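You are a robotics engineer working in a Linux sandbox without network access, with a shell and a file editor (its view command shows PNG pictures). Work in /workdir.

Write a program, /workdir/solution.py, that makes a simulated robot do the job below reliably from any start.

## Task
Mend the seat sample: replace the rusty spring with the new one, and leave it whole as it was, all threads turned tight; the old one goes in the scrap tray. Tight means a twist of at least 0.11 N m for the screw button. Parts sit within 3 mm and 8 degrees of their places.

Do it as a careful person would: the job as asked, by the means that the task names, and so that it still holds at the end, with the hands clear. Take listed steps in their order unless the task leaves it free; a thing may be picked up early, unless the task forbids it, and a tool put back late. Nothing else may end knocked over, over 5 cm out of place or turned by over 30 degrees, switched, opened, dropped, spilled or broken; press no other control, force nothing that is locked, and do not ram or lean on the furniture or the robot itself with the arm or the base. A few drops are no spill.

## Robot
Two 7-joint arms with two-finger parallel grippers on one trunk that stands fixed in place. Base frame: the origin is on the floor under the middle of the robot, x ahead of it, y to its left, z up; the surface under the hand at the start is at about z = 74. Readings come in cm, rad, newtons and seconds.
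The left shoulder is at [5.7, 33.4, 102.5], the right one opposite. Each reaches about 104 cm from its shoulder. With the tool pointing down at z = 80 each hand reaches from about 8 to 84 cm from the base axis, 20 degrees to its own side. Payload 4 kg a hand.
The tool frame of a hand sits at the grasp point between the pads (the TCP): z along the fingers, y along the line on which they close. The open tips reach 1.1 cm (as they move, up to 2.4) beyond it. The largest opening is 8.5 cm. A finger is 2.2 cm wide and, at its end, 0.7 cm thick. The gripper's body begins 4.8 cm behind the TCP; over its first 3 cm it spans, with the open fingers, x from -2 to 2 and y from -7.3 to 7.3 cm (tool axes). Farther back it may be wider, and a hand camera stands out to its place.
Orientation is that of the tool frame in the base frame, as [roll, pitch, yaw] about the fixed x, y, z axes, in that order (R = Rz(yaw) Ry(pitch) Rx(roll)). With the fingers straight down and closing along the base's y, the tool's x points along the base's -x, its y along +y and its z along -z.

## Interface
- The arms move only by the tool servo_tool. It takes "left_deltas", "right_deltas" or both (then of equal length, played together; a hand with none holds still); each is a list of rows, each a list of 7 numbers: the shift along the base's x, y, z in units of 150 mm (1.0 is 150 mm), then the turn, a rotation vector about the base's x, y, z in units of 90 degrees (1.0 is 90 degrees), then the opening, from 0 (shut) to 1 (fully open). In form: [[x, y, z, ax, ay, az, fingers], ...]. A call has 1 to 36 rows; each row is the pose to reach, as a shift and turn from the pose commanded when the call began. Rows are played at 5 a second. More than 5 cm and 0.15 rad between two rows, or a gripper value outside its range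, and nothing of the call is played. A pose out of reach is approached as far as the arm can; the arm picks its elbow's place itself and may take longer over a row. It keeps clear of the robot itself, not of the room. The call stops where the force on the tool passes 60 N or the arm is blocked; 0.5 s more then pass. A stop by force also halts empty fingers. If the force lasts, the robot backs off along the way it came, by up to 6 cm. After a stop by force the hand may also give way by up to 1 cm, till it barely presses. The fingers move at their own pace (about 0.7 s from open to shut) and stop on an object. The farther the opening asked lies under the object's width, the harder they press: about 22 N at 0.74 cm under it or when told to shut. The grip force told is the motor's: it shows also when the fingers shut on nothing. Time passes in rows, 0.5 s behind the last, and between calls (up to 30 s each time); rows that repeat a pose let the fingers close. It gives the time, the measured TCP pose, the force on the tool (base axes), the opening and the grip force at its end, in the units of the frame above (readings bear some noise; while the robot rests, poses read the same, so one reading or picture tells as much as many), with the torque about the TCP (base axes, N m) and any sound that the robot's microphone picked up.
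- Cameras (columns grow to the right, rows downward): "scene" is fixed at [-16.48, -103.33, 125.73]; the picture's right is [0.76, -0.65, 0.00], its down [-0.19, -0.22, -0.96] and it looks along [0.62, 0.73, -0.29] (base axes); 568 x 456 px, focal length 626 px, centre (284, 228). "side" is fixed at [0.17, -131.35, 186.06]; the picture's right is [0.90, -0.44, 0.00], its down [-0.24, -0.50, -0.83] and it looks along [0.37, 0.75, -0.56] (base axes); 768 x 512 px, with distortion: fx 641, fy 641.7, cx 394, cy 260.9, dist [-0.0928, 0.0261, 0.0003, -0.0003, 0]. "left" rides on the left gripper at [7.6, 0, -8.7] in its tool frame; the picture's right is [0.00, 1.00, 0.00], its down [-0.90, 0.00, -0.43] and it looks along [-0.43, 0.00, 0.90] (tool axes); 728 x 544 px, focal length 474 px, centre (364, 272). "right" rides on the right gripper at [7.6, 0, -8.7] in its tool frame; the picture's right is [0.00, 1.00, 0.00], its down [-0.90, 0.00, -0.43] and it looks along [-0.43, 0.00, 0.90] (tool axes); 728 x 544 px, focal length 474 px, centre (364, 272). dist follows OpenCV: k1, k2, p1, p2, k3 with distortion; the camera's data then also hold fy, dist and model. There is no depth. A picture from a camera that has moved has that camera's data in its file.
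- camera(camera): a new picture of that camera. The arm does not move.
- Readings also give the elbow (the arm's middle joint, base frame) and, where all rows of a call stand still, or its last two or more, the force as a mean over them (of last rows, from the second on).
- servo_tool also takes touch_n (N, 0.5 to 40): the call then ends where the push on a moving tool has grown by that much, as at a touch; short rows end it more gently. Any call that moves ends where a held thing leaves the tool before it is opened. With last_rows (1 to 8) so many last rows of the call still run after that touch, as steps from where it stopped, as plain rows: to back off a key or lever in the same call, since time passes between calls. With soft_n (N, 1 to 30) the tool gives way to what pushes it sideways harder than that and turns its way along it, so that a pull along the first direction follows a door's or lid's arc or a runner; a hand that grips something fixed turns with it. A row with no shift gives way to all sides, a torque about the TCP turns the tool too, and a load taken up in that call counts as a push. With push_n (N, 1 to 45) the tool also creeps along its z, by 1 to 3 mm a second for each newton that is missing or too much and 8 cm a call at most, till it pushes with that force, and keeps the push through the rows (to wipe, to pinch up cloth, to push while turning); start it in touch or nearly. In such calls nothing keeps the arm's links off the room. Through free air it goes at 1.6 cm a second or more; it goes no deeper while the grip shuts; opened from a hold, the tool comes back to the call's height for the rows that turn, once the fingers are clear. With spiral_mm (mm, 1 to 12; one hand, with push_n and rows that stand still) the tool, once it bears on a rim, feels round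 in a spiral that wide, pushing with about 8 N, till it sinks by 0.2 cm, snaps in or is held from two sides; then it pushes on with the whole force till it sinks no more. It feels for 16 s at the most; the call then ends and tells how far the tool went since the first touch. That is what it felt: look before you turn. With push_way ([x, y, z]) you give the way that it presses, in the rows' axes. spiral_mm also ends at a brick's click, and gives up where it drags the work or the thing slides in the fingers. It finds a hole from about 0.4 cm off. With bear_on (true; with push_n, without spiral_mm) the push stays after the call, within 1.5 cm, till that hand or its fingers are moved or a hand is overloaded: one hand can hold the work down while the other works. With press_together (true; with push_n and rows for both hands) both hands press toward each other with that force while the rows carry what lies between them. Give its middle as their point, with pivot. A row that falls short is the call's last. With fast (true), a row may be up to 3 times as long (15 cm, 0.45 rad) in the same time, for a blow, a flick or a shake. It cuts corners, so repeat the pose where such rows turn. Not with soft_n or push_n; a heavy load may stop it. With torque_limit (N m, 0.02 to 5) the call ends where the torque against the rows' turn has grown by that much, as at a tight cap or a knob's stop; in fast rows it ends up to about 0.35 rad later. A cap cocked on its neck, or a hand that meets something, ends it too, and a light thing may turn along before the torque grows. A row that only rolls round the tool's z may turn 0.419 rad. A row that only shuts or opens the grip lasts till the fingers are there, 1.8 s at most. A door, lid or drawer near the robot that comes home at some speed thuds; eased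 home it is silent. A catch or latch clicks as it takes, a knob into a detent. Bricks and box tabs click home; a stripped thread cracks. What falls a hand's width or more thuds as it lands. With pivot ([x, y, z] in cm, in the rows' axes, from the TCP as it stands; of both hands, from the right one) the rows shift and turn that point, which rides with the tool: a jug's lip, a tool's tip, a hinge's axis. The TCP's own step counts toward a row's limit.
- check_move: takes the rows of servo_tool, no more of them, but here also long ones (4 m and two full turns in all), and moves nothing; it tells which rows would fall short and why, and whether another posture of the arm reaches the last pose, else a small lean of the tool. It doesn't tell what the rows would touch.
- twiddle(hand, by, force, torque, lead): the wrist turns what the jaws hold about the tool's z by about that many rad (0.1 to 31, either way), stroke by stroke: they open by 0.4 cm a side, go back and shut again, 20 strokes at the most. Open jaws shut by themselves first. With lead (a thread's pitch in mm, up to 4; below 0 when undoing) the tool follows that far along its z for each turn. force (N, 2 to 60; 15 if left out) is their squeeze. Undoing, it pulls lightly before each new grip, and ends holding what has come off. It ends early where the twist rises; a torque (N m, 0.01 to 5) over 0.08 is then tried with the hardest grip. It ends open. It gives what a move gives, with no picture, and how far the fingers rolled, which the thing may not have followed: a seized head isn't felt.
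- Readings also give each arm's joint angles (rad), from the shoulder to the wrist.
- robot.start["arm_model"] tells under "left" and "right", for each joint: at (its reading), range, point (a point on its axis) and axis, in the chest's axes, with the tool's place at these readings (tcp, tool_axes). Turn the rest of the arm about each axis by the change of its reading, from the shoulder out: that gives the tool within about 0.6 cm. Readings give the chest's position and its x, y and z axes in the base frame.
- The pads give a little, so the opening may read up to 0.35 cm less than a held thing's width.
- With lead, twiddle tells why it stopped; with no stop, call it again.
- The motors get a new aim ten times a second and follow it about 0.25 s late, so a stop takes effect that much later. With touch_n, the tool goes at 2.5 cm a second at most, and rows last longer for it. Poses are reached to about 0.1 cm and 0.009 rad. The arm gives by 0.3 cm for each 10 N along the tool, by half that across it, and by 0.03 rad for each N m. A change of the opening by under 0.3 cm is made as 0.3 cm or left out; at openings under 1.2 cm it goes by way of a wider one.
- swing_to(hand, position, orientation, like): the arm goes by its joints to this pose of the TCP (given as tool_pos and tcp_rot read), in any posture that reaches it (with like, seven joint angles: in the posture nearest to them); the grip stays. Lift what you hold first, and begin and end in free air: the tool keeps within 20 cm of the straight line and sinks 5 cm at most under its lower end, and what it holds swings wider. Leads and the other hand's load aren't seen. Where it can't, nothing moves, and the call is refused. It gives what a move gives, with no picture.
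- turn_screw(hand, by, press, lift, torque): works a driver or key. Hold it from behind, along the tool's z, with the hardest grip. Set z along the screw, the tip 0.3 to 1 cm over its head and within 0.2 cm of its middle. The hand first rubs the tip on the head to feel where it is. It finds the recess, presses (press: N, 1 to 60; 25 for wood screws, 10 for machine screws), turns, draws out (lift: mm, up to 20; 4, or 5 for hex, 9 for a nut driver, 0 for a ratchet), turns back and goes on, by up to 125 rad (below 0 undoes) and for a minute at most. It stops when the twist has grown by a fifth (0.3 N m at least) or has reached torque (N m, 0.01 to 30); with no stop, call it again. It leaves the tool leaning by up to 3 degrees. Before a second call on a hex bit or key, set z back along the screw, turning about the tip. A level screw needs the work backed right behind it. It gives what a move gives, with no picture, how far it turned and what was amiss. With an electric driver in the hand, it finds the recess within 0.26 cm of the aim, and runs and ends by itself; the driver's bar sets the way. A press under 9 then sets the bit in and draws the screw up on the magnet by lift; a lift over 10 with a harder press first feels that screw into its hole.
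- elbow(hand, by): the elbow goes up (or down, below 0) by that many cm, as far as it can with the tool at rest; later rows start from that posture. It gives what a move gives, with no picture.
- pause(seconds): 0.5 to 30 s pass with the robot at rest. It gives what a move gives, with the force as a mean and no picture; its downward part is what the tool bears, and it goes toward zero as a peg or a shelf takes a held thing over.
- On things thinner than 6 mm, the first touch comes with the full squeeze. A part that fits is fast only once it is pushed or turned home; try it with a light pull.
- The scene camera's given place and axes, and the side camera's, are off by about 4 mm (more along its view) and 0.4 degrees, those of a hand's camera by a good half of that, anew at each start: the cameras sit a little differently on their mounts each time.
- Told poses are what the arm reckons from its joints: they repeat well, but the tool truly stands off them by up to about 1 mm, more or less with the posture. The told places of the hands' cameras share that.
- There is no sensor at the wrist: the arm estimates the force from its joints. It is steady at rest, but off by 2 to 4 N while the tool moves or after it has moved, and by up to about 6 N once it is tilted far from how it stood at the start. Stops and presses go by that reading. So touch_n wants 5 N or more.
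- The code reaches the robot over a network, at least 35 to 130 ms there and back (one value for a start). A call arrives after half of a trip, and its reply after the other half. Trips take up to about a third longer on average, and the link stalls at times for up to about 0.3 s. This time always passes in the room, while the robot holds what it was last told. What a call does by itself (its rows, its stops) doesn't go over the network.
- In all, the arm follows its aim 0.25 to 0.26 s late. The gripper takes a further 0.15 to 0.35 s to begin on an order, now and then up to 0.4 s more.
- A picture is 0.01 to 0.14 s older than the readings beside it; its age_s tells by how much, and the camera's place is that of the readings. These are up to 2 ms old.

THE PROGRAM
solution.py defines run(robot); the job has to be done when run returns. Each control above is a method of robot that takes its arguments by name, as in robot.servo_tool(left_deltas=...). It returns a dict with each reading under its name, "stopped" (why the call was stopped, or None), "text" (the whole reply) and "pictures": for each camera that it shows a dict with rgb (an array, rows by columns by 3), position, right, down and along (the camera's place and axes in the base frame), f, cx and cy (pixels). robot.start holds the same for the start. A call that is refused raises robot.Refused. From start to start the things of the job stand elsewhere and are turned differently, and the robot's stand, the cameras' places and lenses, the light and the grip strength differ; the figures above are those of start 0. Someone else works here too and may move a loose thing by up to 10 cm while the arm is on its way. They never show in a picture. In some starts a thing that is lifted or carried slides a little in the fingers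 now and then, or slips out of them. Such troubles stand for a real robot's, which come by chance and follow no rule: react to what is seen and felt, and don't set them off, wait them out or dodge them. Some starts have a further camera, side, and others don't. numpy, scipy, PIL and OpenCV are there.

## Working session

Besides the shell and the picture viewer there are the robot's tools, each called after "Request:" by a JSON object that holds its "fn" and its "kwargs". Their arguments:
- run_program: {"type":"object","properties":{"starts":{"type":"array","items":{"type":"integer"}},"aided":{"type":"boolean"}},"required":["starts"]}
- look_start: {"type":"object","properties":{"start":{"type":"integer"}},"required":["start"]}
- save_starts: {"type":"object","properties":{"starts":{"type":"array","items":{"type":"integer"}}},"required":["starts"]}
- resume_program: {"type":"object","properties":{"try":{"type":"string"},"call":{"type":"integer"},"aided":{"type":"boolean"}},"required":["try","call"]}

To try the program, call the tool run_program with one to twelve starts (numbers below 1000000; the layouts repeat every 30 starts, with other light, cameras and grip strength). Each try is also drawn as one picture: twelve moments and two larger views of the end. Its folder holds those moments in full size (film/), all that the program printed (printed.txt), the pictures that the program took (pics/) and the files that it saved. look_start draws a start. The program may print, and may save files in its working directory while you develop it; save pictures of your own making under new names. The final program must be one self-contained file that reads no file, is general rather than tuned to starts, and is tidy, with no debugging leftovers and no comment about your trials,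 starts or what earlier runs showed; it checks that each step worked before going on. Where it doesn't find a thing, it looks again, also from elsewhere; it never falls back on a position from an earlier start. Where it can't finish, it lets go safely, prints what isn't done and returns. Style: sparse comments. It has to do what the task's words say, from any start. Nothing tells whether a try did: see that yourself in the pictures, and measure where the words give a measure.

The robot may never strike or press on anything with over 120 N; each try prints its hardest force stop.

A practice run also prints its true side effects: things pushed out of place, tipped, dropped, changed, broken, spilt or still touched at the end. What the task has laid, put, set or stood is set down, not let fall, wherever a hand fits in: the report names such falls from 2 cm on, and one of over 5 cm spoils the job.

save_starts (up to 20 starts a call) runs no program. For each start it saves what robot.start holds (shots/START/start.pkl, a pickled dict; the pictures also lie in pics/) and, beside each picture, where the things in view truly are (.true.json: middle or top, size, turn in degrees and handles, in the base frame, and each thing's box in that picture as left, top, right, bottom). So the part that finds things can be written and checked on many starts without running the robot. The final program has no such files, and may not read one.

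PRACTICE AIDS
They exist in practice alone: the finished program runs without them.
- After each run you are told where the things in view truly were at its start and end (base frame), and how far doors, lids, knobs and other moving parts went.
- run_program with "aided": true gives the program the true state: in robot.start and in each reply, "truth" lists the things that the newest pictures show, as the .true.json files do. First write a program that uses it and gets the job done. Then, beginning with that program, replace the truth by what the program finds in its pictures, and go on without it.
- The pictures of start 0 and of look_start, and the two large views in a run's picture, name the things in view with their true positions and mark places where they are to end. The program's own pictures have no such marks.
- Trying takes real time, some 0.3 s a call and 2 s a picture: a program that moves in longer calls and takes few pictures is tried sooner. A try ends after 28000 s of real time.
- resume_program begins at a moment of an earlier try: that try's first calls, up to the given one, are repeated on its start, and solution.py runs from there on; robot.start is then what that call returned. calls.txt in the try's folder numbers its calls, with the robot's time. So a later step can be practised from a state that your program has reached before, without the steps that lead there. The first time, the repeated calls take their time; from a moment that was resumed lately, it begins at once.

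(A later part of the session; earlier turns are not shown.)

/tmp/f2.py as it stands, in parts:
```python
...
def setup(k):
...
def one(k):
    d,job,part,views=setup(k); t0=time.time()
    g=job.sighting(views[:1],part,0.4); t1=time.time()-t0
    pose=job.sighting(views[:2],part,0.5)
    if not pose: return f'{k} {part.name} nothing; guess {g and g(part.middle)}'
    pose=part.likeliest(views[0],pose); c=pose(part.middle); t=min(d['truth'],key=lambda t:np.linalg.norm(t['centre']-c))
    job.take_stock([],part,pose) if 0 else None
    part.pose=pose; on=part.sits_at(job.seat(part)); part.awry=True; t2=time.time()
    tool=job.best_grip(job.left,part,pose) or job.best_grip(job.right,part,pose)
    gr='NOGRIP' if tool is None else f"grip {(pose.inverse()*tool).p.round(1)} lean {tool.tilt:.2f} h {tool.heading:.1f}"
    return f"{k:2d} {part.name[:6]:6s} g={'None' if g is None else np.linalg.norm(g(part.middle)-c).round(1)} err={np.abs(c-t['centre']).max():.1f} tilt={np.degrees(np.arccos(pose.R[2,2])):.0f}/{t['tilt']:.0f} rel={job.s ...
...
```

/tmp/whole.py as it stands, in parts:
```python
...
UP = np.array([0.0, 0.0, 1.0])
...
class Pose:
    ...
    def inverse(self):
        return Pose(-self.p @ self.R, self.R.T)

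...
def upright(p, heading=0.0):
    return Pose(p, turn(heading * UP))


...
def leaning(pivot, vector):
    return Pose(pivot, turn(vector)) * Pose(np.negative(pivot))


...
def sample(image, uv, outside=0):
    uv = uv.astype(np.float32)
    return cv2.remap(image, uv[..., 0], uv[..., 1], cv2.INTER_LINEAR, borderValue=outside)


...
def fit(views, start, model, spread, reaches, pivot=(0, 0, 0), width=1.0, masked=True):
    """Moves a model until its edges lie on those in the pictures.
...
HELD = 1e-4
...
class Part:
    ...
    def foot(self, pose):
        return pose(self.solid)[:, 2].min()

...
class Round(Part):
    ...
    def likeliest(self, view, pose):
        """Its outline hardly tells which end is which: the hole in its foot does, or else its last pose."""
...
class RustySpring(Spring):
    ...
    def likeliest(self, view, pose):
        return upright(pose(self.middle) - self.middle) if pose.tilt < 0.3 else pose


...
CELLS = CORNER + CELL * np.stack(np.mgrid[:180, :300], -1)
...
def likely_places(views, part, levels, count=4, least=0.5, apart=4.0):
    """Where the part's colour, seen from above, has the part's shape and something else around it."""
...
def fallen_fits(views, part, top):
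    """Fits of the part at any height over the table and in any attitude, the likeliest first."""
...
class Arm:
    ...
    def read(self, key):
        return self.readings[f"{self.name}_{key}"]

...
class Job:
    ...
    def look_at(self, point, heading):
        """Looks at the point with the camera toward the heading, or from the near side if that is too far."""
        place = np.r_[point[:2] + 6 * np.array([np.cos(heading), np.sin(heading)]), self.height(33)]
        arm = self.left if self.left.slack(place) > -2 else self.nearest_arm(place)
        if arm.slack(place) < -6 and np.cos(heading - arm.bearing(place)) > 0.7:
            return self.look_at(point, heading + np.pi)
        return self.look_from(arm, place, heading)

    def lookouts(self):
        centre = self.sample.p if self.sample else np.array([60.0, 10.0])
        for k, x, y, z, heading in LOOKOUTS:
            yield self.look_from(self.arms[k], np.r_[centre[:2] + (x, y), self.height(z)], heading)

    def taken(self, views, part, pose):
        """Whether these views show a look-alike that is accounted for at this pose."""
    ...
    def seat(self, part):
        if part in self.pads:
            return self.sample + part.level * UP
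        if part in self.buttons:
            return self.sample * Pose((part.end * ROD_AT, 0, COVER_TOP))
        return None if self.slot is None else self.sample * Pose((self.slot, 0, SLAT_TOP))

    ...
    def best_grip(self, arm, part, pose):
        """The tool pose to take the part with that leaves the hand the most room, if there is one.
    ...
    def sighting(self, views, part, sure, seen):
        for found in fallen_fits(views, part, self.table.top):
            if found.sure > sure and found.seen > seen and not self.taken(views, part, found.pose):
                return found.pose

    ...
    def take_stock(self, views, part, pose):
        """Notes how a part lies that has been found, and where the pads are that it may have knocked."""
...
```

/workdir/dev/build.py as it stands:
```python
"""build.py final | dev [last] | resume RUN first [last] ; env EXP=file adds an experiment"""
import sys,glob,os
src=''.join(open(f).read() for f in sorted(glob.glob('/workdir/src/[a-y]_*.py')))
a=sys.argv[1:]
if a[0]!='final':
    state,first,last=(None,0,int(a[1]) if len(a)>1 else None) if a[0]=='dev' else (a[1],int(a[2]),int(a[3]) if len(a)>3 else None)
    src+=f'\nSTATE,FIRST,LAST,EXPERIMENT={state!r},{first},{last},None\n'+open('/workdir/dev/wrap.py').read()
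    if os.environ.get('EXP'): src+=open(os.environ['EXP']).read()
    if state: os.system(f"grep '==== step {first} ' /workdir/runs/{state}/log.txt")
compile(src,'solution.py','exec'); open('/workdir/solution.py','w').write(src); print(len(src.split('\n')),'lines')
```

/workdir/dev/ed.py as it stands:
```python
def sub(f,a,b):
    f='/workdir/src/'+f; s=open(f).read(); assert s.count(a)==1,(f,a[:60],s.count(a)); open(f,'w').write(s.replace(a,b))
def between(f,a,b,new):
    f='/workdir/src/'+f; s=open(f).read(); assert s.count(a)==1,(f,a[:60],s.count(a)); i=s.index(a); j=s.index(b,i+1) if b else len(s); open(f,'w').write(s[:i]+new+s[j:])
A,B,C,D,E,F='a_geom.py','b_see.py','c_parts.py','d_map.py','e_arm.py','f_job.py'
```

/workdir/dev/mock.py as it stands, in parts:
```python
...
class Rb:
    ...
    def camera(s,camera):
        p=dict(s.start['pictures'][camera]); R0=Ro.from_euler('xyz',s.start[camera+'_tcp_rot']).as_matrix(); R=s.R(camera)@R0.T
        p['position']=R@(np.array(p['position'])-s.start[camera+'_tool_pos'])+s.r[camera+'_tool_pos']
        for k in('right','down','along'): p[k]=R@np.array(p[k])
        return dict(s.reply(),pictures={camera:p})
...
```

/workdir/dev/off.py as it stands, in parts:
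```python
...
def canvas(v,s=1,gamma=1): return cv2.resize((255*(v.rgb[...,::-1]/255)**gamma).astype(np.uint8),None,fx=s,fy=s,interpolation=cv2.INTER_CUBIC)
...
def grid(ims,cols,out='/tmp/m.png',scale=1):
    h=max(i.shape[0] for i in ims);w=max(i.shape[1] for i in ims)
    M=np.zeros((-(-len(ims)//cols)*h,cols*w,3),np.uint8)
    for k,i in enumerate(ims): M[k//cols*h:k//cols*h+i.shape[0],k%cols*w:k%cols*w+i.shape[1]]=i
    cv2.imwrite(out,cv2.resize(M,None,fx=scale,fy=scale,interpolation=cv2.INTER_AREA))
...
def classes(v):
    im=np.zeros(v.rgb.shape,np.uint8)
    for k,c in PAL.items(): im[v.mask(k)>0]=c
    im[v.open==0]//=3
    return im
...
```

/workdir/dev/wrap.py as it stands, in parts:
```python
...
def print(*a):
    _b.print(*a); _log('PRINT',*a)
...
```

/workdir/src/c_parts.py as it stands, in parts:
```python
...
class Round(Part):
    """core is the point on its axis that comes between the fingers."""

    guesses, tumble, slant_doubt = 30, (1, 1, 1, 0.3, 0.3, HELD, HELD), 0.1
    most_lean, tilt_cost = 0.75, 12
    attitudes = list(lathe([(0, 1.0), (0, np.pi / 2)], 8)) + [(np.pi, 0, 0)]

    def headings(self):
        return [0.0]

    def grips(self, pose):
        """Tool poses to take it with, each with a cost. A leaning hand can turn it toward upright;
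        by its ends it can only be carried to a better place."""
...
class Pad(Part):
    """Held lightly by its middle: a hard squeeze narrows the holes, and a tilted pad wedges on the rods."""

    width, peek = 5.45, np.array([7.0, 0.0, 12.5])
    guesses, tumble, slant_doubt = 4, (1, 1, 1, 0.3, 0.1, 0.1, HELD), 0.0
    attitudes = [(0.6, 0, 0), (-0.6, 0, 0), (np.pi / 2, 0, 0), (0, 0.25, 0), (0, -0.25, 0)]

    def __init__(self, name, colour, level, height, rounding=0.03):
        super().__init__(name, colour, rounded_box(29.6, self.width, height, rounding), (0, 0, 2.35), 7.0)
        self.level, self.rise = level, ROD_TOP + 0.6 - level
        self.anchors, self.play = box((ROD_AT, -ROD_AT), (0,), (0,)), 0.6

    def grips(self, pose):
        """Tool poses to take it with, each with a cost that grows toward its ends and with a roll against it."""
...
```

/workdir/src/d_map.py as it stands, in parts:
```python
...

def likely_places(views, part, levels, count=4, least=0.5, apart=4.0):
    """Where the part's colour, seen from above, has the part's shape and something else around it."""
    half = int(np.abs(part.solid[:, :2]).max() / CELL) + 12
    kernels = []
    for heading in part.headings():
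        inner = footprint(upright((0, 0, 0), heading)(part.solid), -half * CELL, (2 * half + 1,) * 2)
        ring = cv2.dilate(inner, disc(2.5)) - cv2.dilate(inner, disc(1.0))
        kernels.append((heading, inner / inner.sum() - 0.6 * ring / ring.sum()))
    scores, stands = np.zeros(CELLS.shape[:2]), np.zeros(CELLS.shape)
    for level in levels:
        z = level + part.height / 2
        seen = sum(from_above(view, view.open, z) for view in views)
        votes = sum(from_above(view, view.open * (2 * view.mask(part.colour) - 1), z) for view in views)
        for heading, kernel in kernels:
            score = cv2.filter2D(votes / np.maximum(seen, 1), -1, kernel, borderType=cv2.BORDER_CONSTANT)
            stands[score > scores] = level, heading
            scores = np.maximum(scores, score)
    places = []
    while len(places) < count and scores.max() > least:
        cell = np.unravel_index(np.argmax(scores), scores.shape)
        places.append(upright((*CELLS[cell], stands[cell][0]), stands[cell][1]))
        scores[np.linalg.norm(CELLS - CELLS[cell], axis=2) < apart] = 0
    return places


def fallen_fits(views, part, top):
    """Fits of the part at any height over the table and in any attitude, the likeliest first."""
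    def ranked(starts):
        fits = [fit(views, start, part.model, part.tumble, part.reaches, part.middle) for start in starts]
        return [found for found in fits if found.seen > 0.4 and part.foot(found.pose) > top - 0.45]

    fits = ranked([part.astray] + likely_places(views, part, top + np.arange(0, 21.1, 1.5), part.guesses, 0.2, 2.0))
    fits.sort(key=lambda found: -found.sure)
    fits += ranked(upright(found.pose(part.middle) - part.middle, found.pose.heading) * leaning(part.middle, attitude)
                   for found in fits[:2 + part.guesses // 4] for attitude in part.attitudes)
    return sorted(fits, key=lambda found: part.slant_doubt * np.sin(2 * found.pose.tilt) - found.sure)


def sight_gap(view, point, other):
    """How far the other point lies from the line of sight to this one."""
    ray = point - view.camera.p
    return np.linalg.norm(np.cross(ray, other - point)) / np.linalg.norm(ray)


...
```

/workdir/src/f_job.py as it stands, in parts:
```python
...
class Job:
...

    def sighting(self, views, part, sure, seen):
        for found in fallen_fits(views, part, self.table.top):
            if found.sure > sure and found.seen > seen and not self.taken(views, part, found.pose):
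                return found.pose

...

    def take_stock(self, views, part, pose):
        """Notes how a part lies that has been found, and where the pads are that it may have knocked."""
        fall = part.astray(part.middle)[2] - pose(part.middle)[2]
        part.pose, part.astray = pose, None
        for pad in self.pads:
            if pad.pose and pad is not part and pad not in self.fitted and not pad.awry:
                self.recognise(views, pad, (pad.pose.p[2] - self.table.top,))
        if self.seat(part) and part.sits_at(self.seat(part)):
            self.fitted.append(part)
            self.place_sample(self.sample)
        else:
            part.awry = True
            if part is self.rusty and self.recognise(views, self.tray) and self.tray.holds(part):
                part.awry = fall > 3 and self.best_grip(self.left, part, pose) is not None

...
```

View /tmp/m.png

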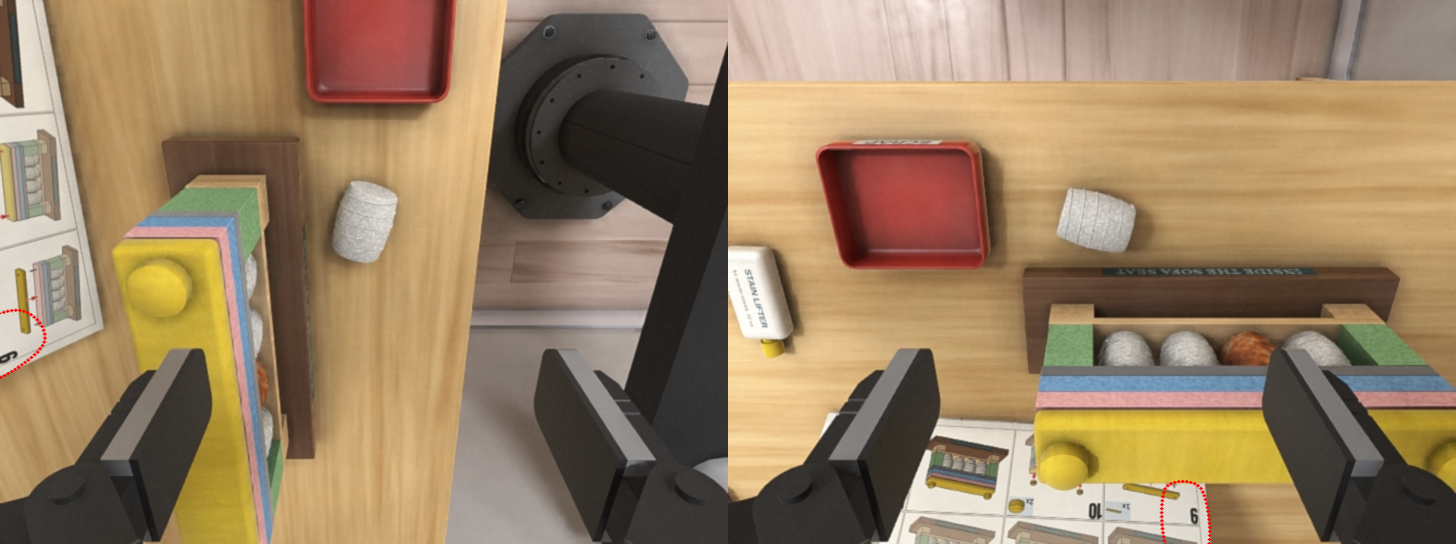

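```bash
cd /workdir && cat > /tmp/e.py <<'E'
exec(open('/workdir/dev/ed.py').read())
sub(D,"def likely_places(views, part, levels, count=4, least=0.5, apart=4.0):","def likely_places(views, part, levels, count=4, least=0.5, apart=4.0, region=True):")
sub(D,"    places = []\n    while","    places, scores = [], scores * region\n    while")
between(D,"def fallen_fits","def sight_gap",'''def fallen_fits(views, part, top, near, radius):
    """Fits of the part around a pose, at any height over the table and in any attitude, the likeliest first."""
    def fitted(starts):
        fits = [fit(views, start, part.model, part.tumble, part.reaches, part.middle) for start in starts]
        return [found for found in fits if found.seen > 0.4 and part.foot(found.pose) > top - 0.45]

    region = np.linalg.norm(CELLS - near(part.middle)[:2], axis=2) < radius
    places = likely_places(views, part, top + np.arange(0, 21.1, 1.5), part.guesses, 0.2, 2.0, region)
    fits = sorted(fitted([near] + places), key=lambda found: -found.sure)
    seeds = places[:part.guesses // 8] + [found.pose for found in fits[:2 + part.guesses // 8]]
    fits += fitted(upright(seed(part.middle) - part.middle, seed.heading) * leaning(part.middle, attitude)
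                   for seed in seeds for attitude in part.attitudes)
    return sorted(fits, key=lambda found: part.slant_doubt * np.sin(2 * found.pose.tilt) - found.sure)


''')
between(F,"    def sighting(","    def take_stock(",'''    def sighting(self, views, part, near, radius):
        """The part's likeliest pose around this one. One view gives a guess; two must leave little doubt."""
        sure, seen = (0.4, 0.4) if len(views) == 1 else (part.least_fallen, 0.4 if part in self.pads else 0.85)
        for found in fallen_fits(views, part, self.table.top, near, radius):
            if found.sure > sure and found.seen > seen and not self.taken(views, part, found.pose):
                return found.pose

    def hunt(self, part):
        """Looks for the part where it got away and then all round, and from two open sides where it seems to lie."""
        if part in self.fitted:
            self.fitted.remove(part)
        views = itertools.chain([self.look_at(part.astray.p, self.sample.heading)], self.lookouts())
        for view, radius in zip(views, itertools.count(20, 8)):
            guess = self.sighting([view], part, part.astray, radius)
            if guess:
                point = guess(part.middle)
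                x, y, _ = self.sample.inverse()(point)
                pair = [self.look_at(point, self.sample.heading + angle)
                        for angle in (np.pi * (x < -5), np.copysign(np.pi / 2, y))]
                pose = self.sighting(pair, part, guess, 12)
                if pose:
                    self.take_stock(pair, part, part.likeliest(pair[0], pose))
                    return True
        return False

''')
s=open('/tmp/f2.py').read()
s=s.replace("job.sighting(views[:1],part,0.4)","job.sighting(views[:1],part,part.astray,20)").replace("job.sighting(views[:2],part,0.5)","job.sighting(views[:2],part,g or part.astray,12)")
open('/tmp/f2.py','w').write(s)
E
python3 /tmp/e.py; nproc; time python3 /tmp/f2.py "range(43)" 2>&1 | cut -c1-130
```

```text
2
 0 right  g=0.5 err=0.3 tilt=180/180 rel=[-31  -5   1] on=0 grip [-0.8 -0.1 -1.5] lean 0.37 h 3.0 2s 2s 0.2s
 1 left b g=0.3 err=0.1 tilt=0/0 rel=[ 18 -13   1] on=0 grip [0.  0.  2.7] lean 0.00 h -1.9 2s 2s 0.2s
 2 cover  g=0.1 err=0.1 tilt=31/148 rel=[0 8 2] on=0 grip [ 0.  -0.2  2.7] lean 0.54 h 1.6 1s 2s 0.0s
3 soft foam pad nothing; guess [46.545  8.892 74.988]
 4 firm f g=0.3 err=0.2 tilt=7/8 rel=[ 0  0 19] on=1 grip [-0.   0.   2.4] lean 0.12 h 1.6 2s 2s 0.0s
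 5 right  g=4.4 err=4.3 tilt=61/0 rel=[-21  -1   5] on=0 grip [-0.1  0.7  2.5] lean 0.75 h 1.8 2s 2s 0.0s
 6 left b g=0.1 err=0.3 tilt=0/0 rel=[26 -1  1] on=0 grip [0.  0.  2.7] lean 0.00 h -2.6 1s 2s 0.3s
 7 cover  g=0.2 err=0.2 tilt=0/0 rel=[-1 14  1] on=0 grip [0.  0.  2.3] lean 0.00 h 1.6 1s 2s 0.0s
 8 soft f g=0.2 err=0.2 tilt=0/0 rel=[ 0 15  3] on=0 grip [0.  0.  2.3] lean 0.00 h 1.6 1s 2s 0.0s
 9 right  g=4.3 err=0.1 tilt=0/0 rel=[-38  19   1] on=0 grip [0.  0.  2.7] lean 0.00 h -1.9 1s 1s 0.2s
10 left b g=0.1 err=0.0 tilt=0/0 rel=[19  4  1] on=0 grip [-0.2  1.2  2.6] lean 0.75 h -1.4 1s 2s 0.3s
11 cover  g=0.3 err=0.3 tilt=0/0 rel=[ 0  0 18] on=1 grip [0.  0.  2.3] lean 0.00 h 1.6 1s 2s 0.0s
12 soft f g=0.2 err=0.1 tilt=0/0 rel=[ 1 15  3] on=0 grip [0.  0.  2.3] lean 0.00 h 1.6 1s 2s 0.0s
13 firm f g=0.1 err=0.2 tilt=0/0 rel=[ 1 14  4] on=0 grip [0.  0.  2.3] lean 0.00 h 1.6 1s 2s 0.0s
14 felt pad nothing; guess [43.606  6.262 87.031]
15 rusty  g=1.1 err=0.1 tilt=70/71 rel=[2 6 7] on=0 grip [ 0.8 -0.1  3.2] lean 0.00 h -0.1 1s 2s 0.0s
16 new spring nothing; guess [73.906 12.361 85.004]
17 right  g=0.7 err=0.1 tilt=0/0 rel=[-13   0  20] on=1 grip [0.  0.  2.7] lean 0.00 h 3.0 2s 2s 0.2s
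18 left b g=0.3 err=0.2 tilt=0/0 rel=[26  3  1] on=0 grip [0.  0.  2.7] lean 0.00 h -2.6 2s 2s 0.3s
19 cover  g=None err=0.3 tilt=0/0 rel=[-3 13  1] on=0 grip [0.  0.  2.3] lean 0.00 h 1.4 2s 2s 0.0s
20 soft f g=0.1 err=0.2 tilt=6/6 rel=[ 0  0 18] on=1 grip [0.  0.  2.3] lean 0.10 h 1.6 2s 2s 0.0s
21 right  g=0.5 err=0.1 tilt=0/0 rel=[-26  -2   1] on=0 grip [-0.1  0.   2.8] lean 0.37 h 3.1 1s 2s 0.1s
22 left b g=0.2 err=0.4 tilt=0/0 rel=[25  1  1] on=0 grip [0.  0.  2.7] lean 0.00 h -2.6 1s 2s 0.3s
23 cover  g=0.2 err=0.4 tilt=0/0 rel=[  7 -11   1] on=0 grip [0.  0.  2.3] lean 0.00 h 1.6 1s 2s 0.0s
24 soft f g=0.1 err=0.1 tilt=0/0 rel=[  8 -13   3] on=0 grip [0.  0.  2.3] lean 0.00 h 1.6 1s 2s 0.0s
25 firm f g=0.2 err=0.1 tilt=34/33 rel=[ 4 -8  3] on=0 NOGRIP 1s 2s 0.1s
26 felt pad nothing; guess None
27 rusty  g=0.9 err=0.1 tilt=56/56 rel=[-28  14   4] on=0 grip [ 0.7 -0.1  3.4] lean 0.00 h 3.0 1s 2s 0.0s
28 new spring nothing; guess [70.599 -3.423 80.702]
29 right  g=0.4 err=0.2 tilt=180/180 rel=[-29  -1   1] on=0 grip [-1.1  0.9 -1.1] lean 0.75 h 0.7 2s 2s 0.2s
30 left b g=2.6 err=0.1 tilt=0/0 rel=[13  0 20] on=1 grip [0.  0.  2.7] lean 0.00 h -3.0 2s 2s 0.3s
31 cover  g=0.2 err=0.1 tilt=0/0 rel=[ 0 13  1] on=0 grip [0.  0.  2.3] lean 0.00 h 1.5 1s 2s 0.0s
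32 right  g=1.0 err=0.1 tilt=0/0 rel=[-13  13   1] on=0 grip [0.  0.  2.7] lean 0.00 h -1.9 2s 2s 0.3s
33 left b g=0.3 err=0.1 tilt=0/0 rel=[ 14 -14   1] on=0 grip [0.  0.  2.7] lean 0.00 h -1.9 2s 2s 0.2s
34 cover  g=0.1 err=0.1 tilt=0/0 rel=[ 9 -2 18] on=0 grip [0.  0.  2.3] lean 0.00 h 0.8 2s 2s 0.0s
35 right  g=0.3 err=0.1 tilt=0/0 rel=[-21   0   1] on=0 grip [-1.  -0.8  2.6] lean 0.75 h -2.4 2s 2s 0.3s
36 left b g=5.2 err=0.5 tilt=0/0 rel=[ 16 -10   0] on=0 grip [0.  0.  2.7] lean 0.00 h -0.7 2s 2s 0.3s
37 cover  g=0.3 err=0.4 tilt=31/31 rel=[0 8 3] on=0 grip [-0.  -0.2  2.7] lean 0.54 h 1.6 2s 2s 0.0s
38 soft f g=0.1 err=0.1 tilt=0/0 rel=[ 1 14  1] on=0 grip [0.  0.  2.3] lean 0.00 h 1.6 2s 2s 0.0s
39 firm f g=0.2 err=0.1 tilt=0/0 rel=[ 0 14  3] on=0 grip [0.  0.  2.3] lean 0.00 h 1.6 2s 2s 0.0s
40 felt p g=0.2 err=0.1 tilt=0/0 rel=[ 1 15  4] on=0 grip [0.  0.  2.3] lean 0.00 h 1.6 1s 2s 0.0s
41 rusty  g=2.0 err=0.2 tilt=0/0 rel=[-31  12   3] on=0 grip [0.  0.  3.8] lean 0.00 h -2.6 1s 2s 0.1s
42 new sp g=4.8 err=0.0 tilt=0/0 rel=[3 0 9] on=1 grip [0.  0.  3.8] lean 0.00 h -1.7 1s 2s 0.1s
real	1m39.167s
user	3m11.521s
sys	0m0.572s
```

```bash
cd /workdir && cat > /tmp/a.py <<'E'
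exec(open('/tmp/f2.py').read().split('def one')[0])
ims=[]
for k in (3,5,14,16,26,28):
    d,job,part,views=setup(k)
    print(k,part.name,d['run'],'drop at',d['p'].round(),[(np.round(t['centre']).tolist(),t['tilt']) for t in d['truth']])
    for t in sorted(d['truth'],key=lambda t:np.linalg.norm(np.array(t['centre'])-d['p']))[:1]:
        F=fallen_fits(views[:2],part,74.,upright(np.array(t['centre'])-part.middle,np.pi/2),12)
        print('    ',[(f.pose(part.middle).round(1).tolist(),round(float(f.sure),2),round(f.seen,2)) for f in F[:2]])
    ims+=[canvas(v) for v in views[:2]]
grid(ims,4,scale=.55)
E
python3 /tmp/a.py
```

```text
3 soft foam pad 022_start60 drop at [47.  9. 90.] [([47.0, 9.0, 75.0], 0)]
     []
5 right button 022_start62 drop at [56. -1. 99.] [([56.0, 26.0, 93.0], 0), ([56.0, -7.0, 75.0], 0)]
     [([55.8, -7.1, 75.1], 0.46, 1.0), ([56.5, -7.8, 79.2], 0.52, 1.0)]
14 felt pad 022_start65 drop at [52. 19. 99.] [([59.0, 19.0, 76.0], 136)]
     [([58.5, 19.1, 78.4], 0.32, 0.96), ([58.7, 19.1, 76.9], 0.29, 0.96)]
16 new spring 022_start65 drop at [62. 29. 99.] [([66.0, 27.0, 83.0], 0), ([52.0, 5.0, 2.0], 90), ([66.0, 16.0, 83.0], 0), ([66.0, 10.0, 83.0], 0)]
     [([65.5, 15.8, 83.3], 0.95, 1.0), ([65.5, 15.8, 83.3], 0.95, 1.0)]
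26 felt pad 022_start73 drop at [69. 17. 90.] [([78.0, 18.0, 75.0], 180)]
     [([77.4, 17.7, 74.5], 0.45, 0.87), ([77.4, 17.7, 74.5], 0.45, 0.87)]
28 new spring 022_start73 drop at [55. 11. 91.] [([56.0, 17.0, 83.0], 0), ([56.0, 11.0, 83.0], 0), ([56.0, 6.0, 83.0], 0), ([56.0, 0.0, 83.0], 0)]
     [([55.5, 0.6, 83.3], 0.85, 1.0), ([55.4, 0.6, 83.3], 0.85, 1.0)]
```

View /tmp/m.png

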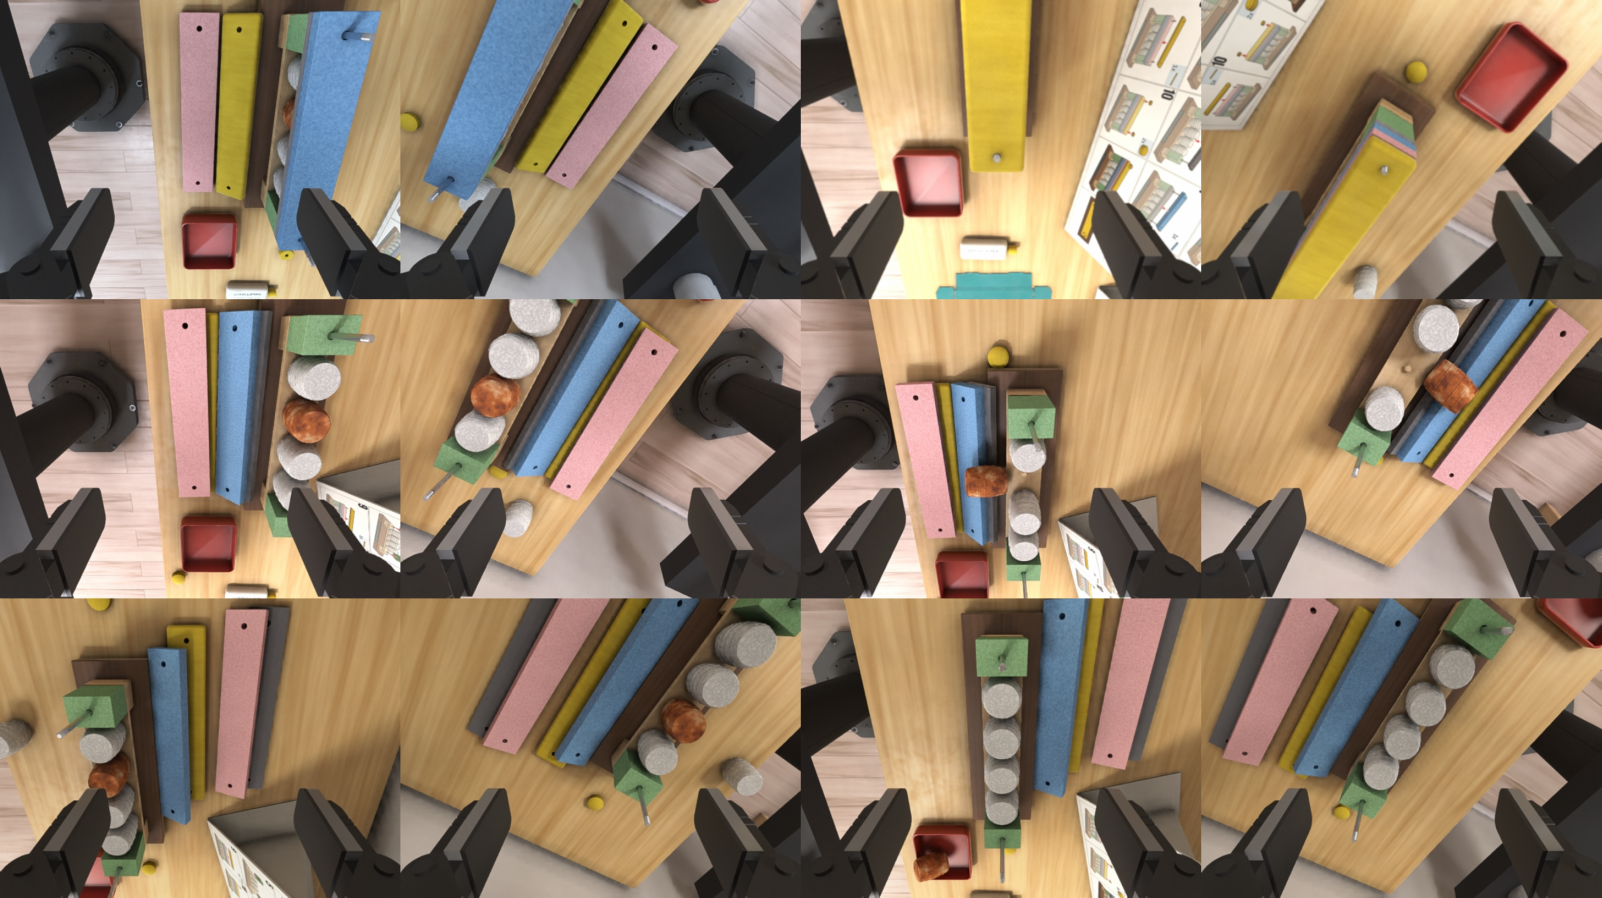

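```bash
cd /workdir && cat > /tmp/a.py <<'E'
exec(open('/tmp/f2.py').read().split('def one')[0])
d,job,part,views=setup(3); print(d['truth'], [v.camera.p for v in views])
st=upright((47,9,74),np.pi/2)
for vs in (views[:1],views[1:2],views[:2]):
    f=fit(vs,st,part.model,part.tumble,part.reaches,part.middle); print(f.pose.p,part.foot(f.pose),f.pose.tilt,f.sure,f.match,f.seen)
d,job,part,views=setup(28); print(job.sample.p,job.seat(part).p)
for vs in (views[:1],views[:2]):
  print([(f.pose(part.middle).round(1).tolist(),round(float(f.sure),2),job.taken(vs,part,f.pose)) for f in fallen_fits(vs,part,74.,part.astray,20) if not job.taken(vs,part,f.pose)][:3])
grid([classes(v) for v in views[:2]],2)
E
python3 /tmp/a.py
```

```text
[{'name': 'soft foam pad', 'centre': [46.6, 8.9, 74.8], 'size': [29.6, 5.5, 1.6], 'yaw': -91.0, 'tilt': 0, 'foot_top_z': [74.0, 75.6]}] [array([ 46.738,  22.432, 115.5  ]), array([ 54.544,  -2.106, 115.365]), array([ 56.168,  29.929, 115.411]), array([ 45.106,  11.926, 118.429]), array([ 38.083,  32.126, 118.441])]
[46.547  8.913 74.159] 73.73710284869674 0.028459802128057477 0.9712186249960896 0.9948718 1.0
[46.358  8.887 73.515] 72.96373738511764 0.11820512414247943 0.8890182723865918 0.974359 1.0
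[46.414  8.895 73.815] 73.42292925861082 0.13356219825207594 0.9049175997932007 0.971867 1.0
[55.47  8.46 74.  ] [55.47 11.16 80.2 ]
[([70.6, -3.4, 80.7], 0.8, False), ([55.4, 11.1, 83.1], 0.78, False), ([70.5, -3.2, 80.6], 0.79, False)]
[([55.5, 11.2, 83.3], 0.84, False), ([55.5, 11.2, 83.3], 0.84, False), ([55.2, 11.6, 83.3], 0.66, False)]
```

```bash
cd /workdir && cat > /tmp/e.py <<'E'
exec(open('/workdir/dev/ed.py').read())
sub(D,"part.foot(found.pose) > top - 0.45]\n","""part.foot(found.pose) > top - part.depth_doubt]

    def doubt(found):
        away = np.linalg.norm((found.pose(part.middle) - near(part.middle))[:2])
        return part.slant_doubt * np.sin(2 * found.pose.tilt) + 0.008 * away - found.sure
""")
sub(D,"    return sorted(fits, key=lambda found: part.slant_doubt * np.sin(2 * found.pose.tilt) - found.sure)","    return sorted(fits, key=doubt)")
sub(C,"    guesses, tumble, slant_doubt = 30, (1, 1, 1, 0.3, 0.3, HELD, HELD), 0.1\n","    guesses, tumble, slant_doubt, depth_doubt = 30, (1, 1, 1, 0.3, 0.3, HELD, HELD), 0.1, 0.45\n")
sub(C,"    guesses, tumble, slant_doubt = 4, (1, 1, 1, 0.3, 0.1, 0.1, HELD), 0.0\n","    guesses, tumble, slant_doubt, depth_doubt = 4, (1, 1, 1, 0.3, 0.1, 0.1, HELD), 0.0, 1.3\n")
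sub(F,"        part.pose, part.astray = pose, None\n","        part.pose, part.astray = pose + max(0.0, self.table.top - part.foot(pose)) * UP, None\n")
sub(F,"self.best_grip(self.left, part, pose) is not None","self.best_grip(self.left, part, part.pose) is not None")
E
python3 /tmp/e.py; python3 /tmp/f2.py "[3,28,19,5,9,36,42,25,2]" 2>&1 | cut -c1-130; python3 dev/build.py dev && (python3 dev/mock.py 1 | tail -1; python3 dev/mock.py 3 0.05 1 | tail -2)
```

```text
 3 soft f g=0.4 err=0.2 tilt=0/0 rel=[ 0 14  1] on=0 grip [0.  0.  2.3] lean 0.00 h 1.6 2s 2s 0.0s
28 new sp g=0.2 err=0.1 tilt=0/0 rel=[3 0 9] on=1 grip [0.  0.  3.8] lean 0.00 h -1.9 2s 3s 0.2s
19 cover  g=0.5 err=0.2 tilt=0/0 rel=[-3 13  1] on=0 grip [0.  0.  2.3] lean 0.00 h 1.4 2s 2s 0.0s
 5 right  g=4.4 err=4.3 tilt=61/0 rel=[-21  -1   5] on=0 grip [-0.1  0.7  2.5] lean 0.75 h 1.8 2s 3s 0.0s
 9 right  g=4.3 err=0.1 tilt=0/0 rel=[-38  19   1] on=0 grip [0.  0.  2.7] lean 0.00 h -1.9 1s 1s 0.3s
36 left b g=5.2 err=0.5 tilt=0/0 rel=[ 16 -10   0] on=0 grip [0.  0.  2.7] lean 0.00 h -0.7 2s 2s 0.3s
42 new sp g=4.8 err=0.0 tilt=0/0 rel=[3 0 9] on=1 grip [0.  0.  3.8] lean 0.00 h -1.7 2s 3s 0.2s
25 firm f g=0.2 err=0.1 tilt=34/33 rel=[ 4 -8  3] on=0 NOGRIP 2s 2s 0.1s
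 2 cover  g=0.1 err=0.1 tilt=31/148 rel=[0 8 2] on=0 grip [ 0.  -0.2  2.7] lean 0.54 h 1.6 2s 2s 0.0s
1890 lines
mock done 1205 1104
Trying to put back the soft foam pad: the soft foam pad is not in the hand
mock done 1469 1274
```

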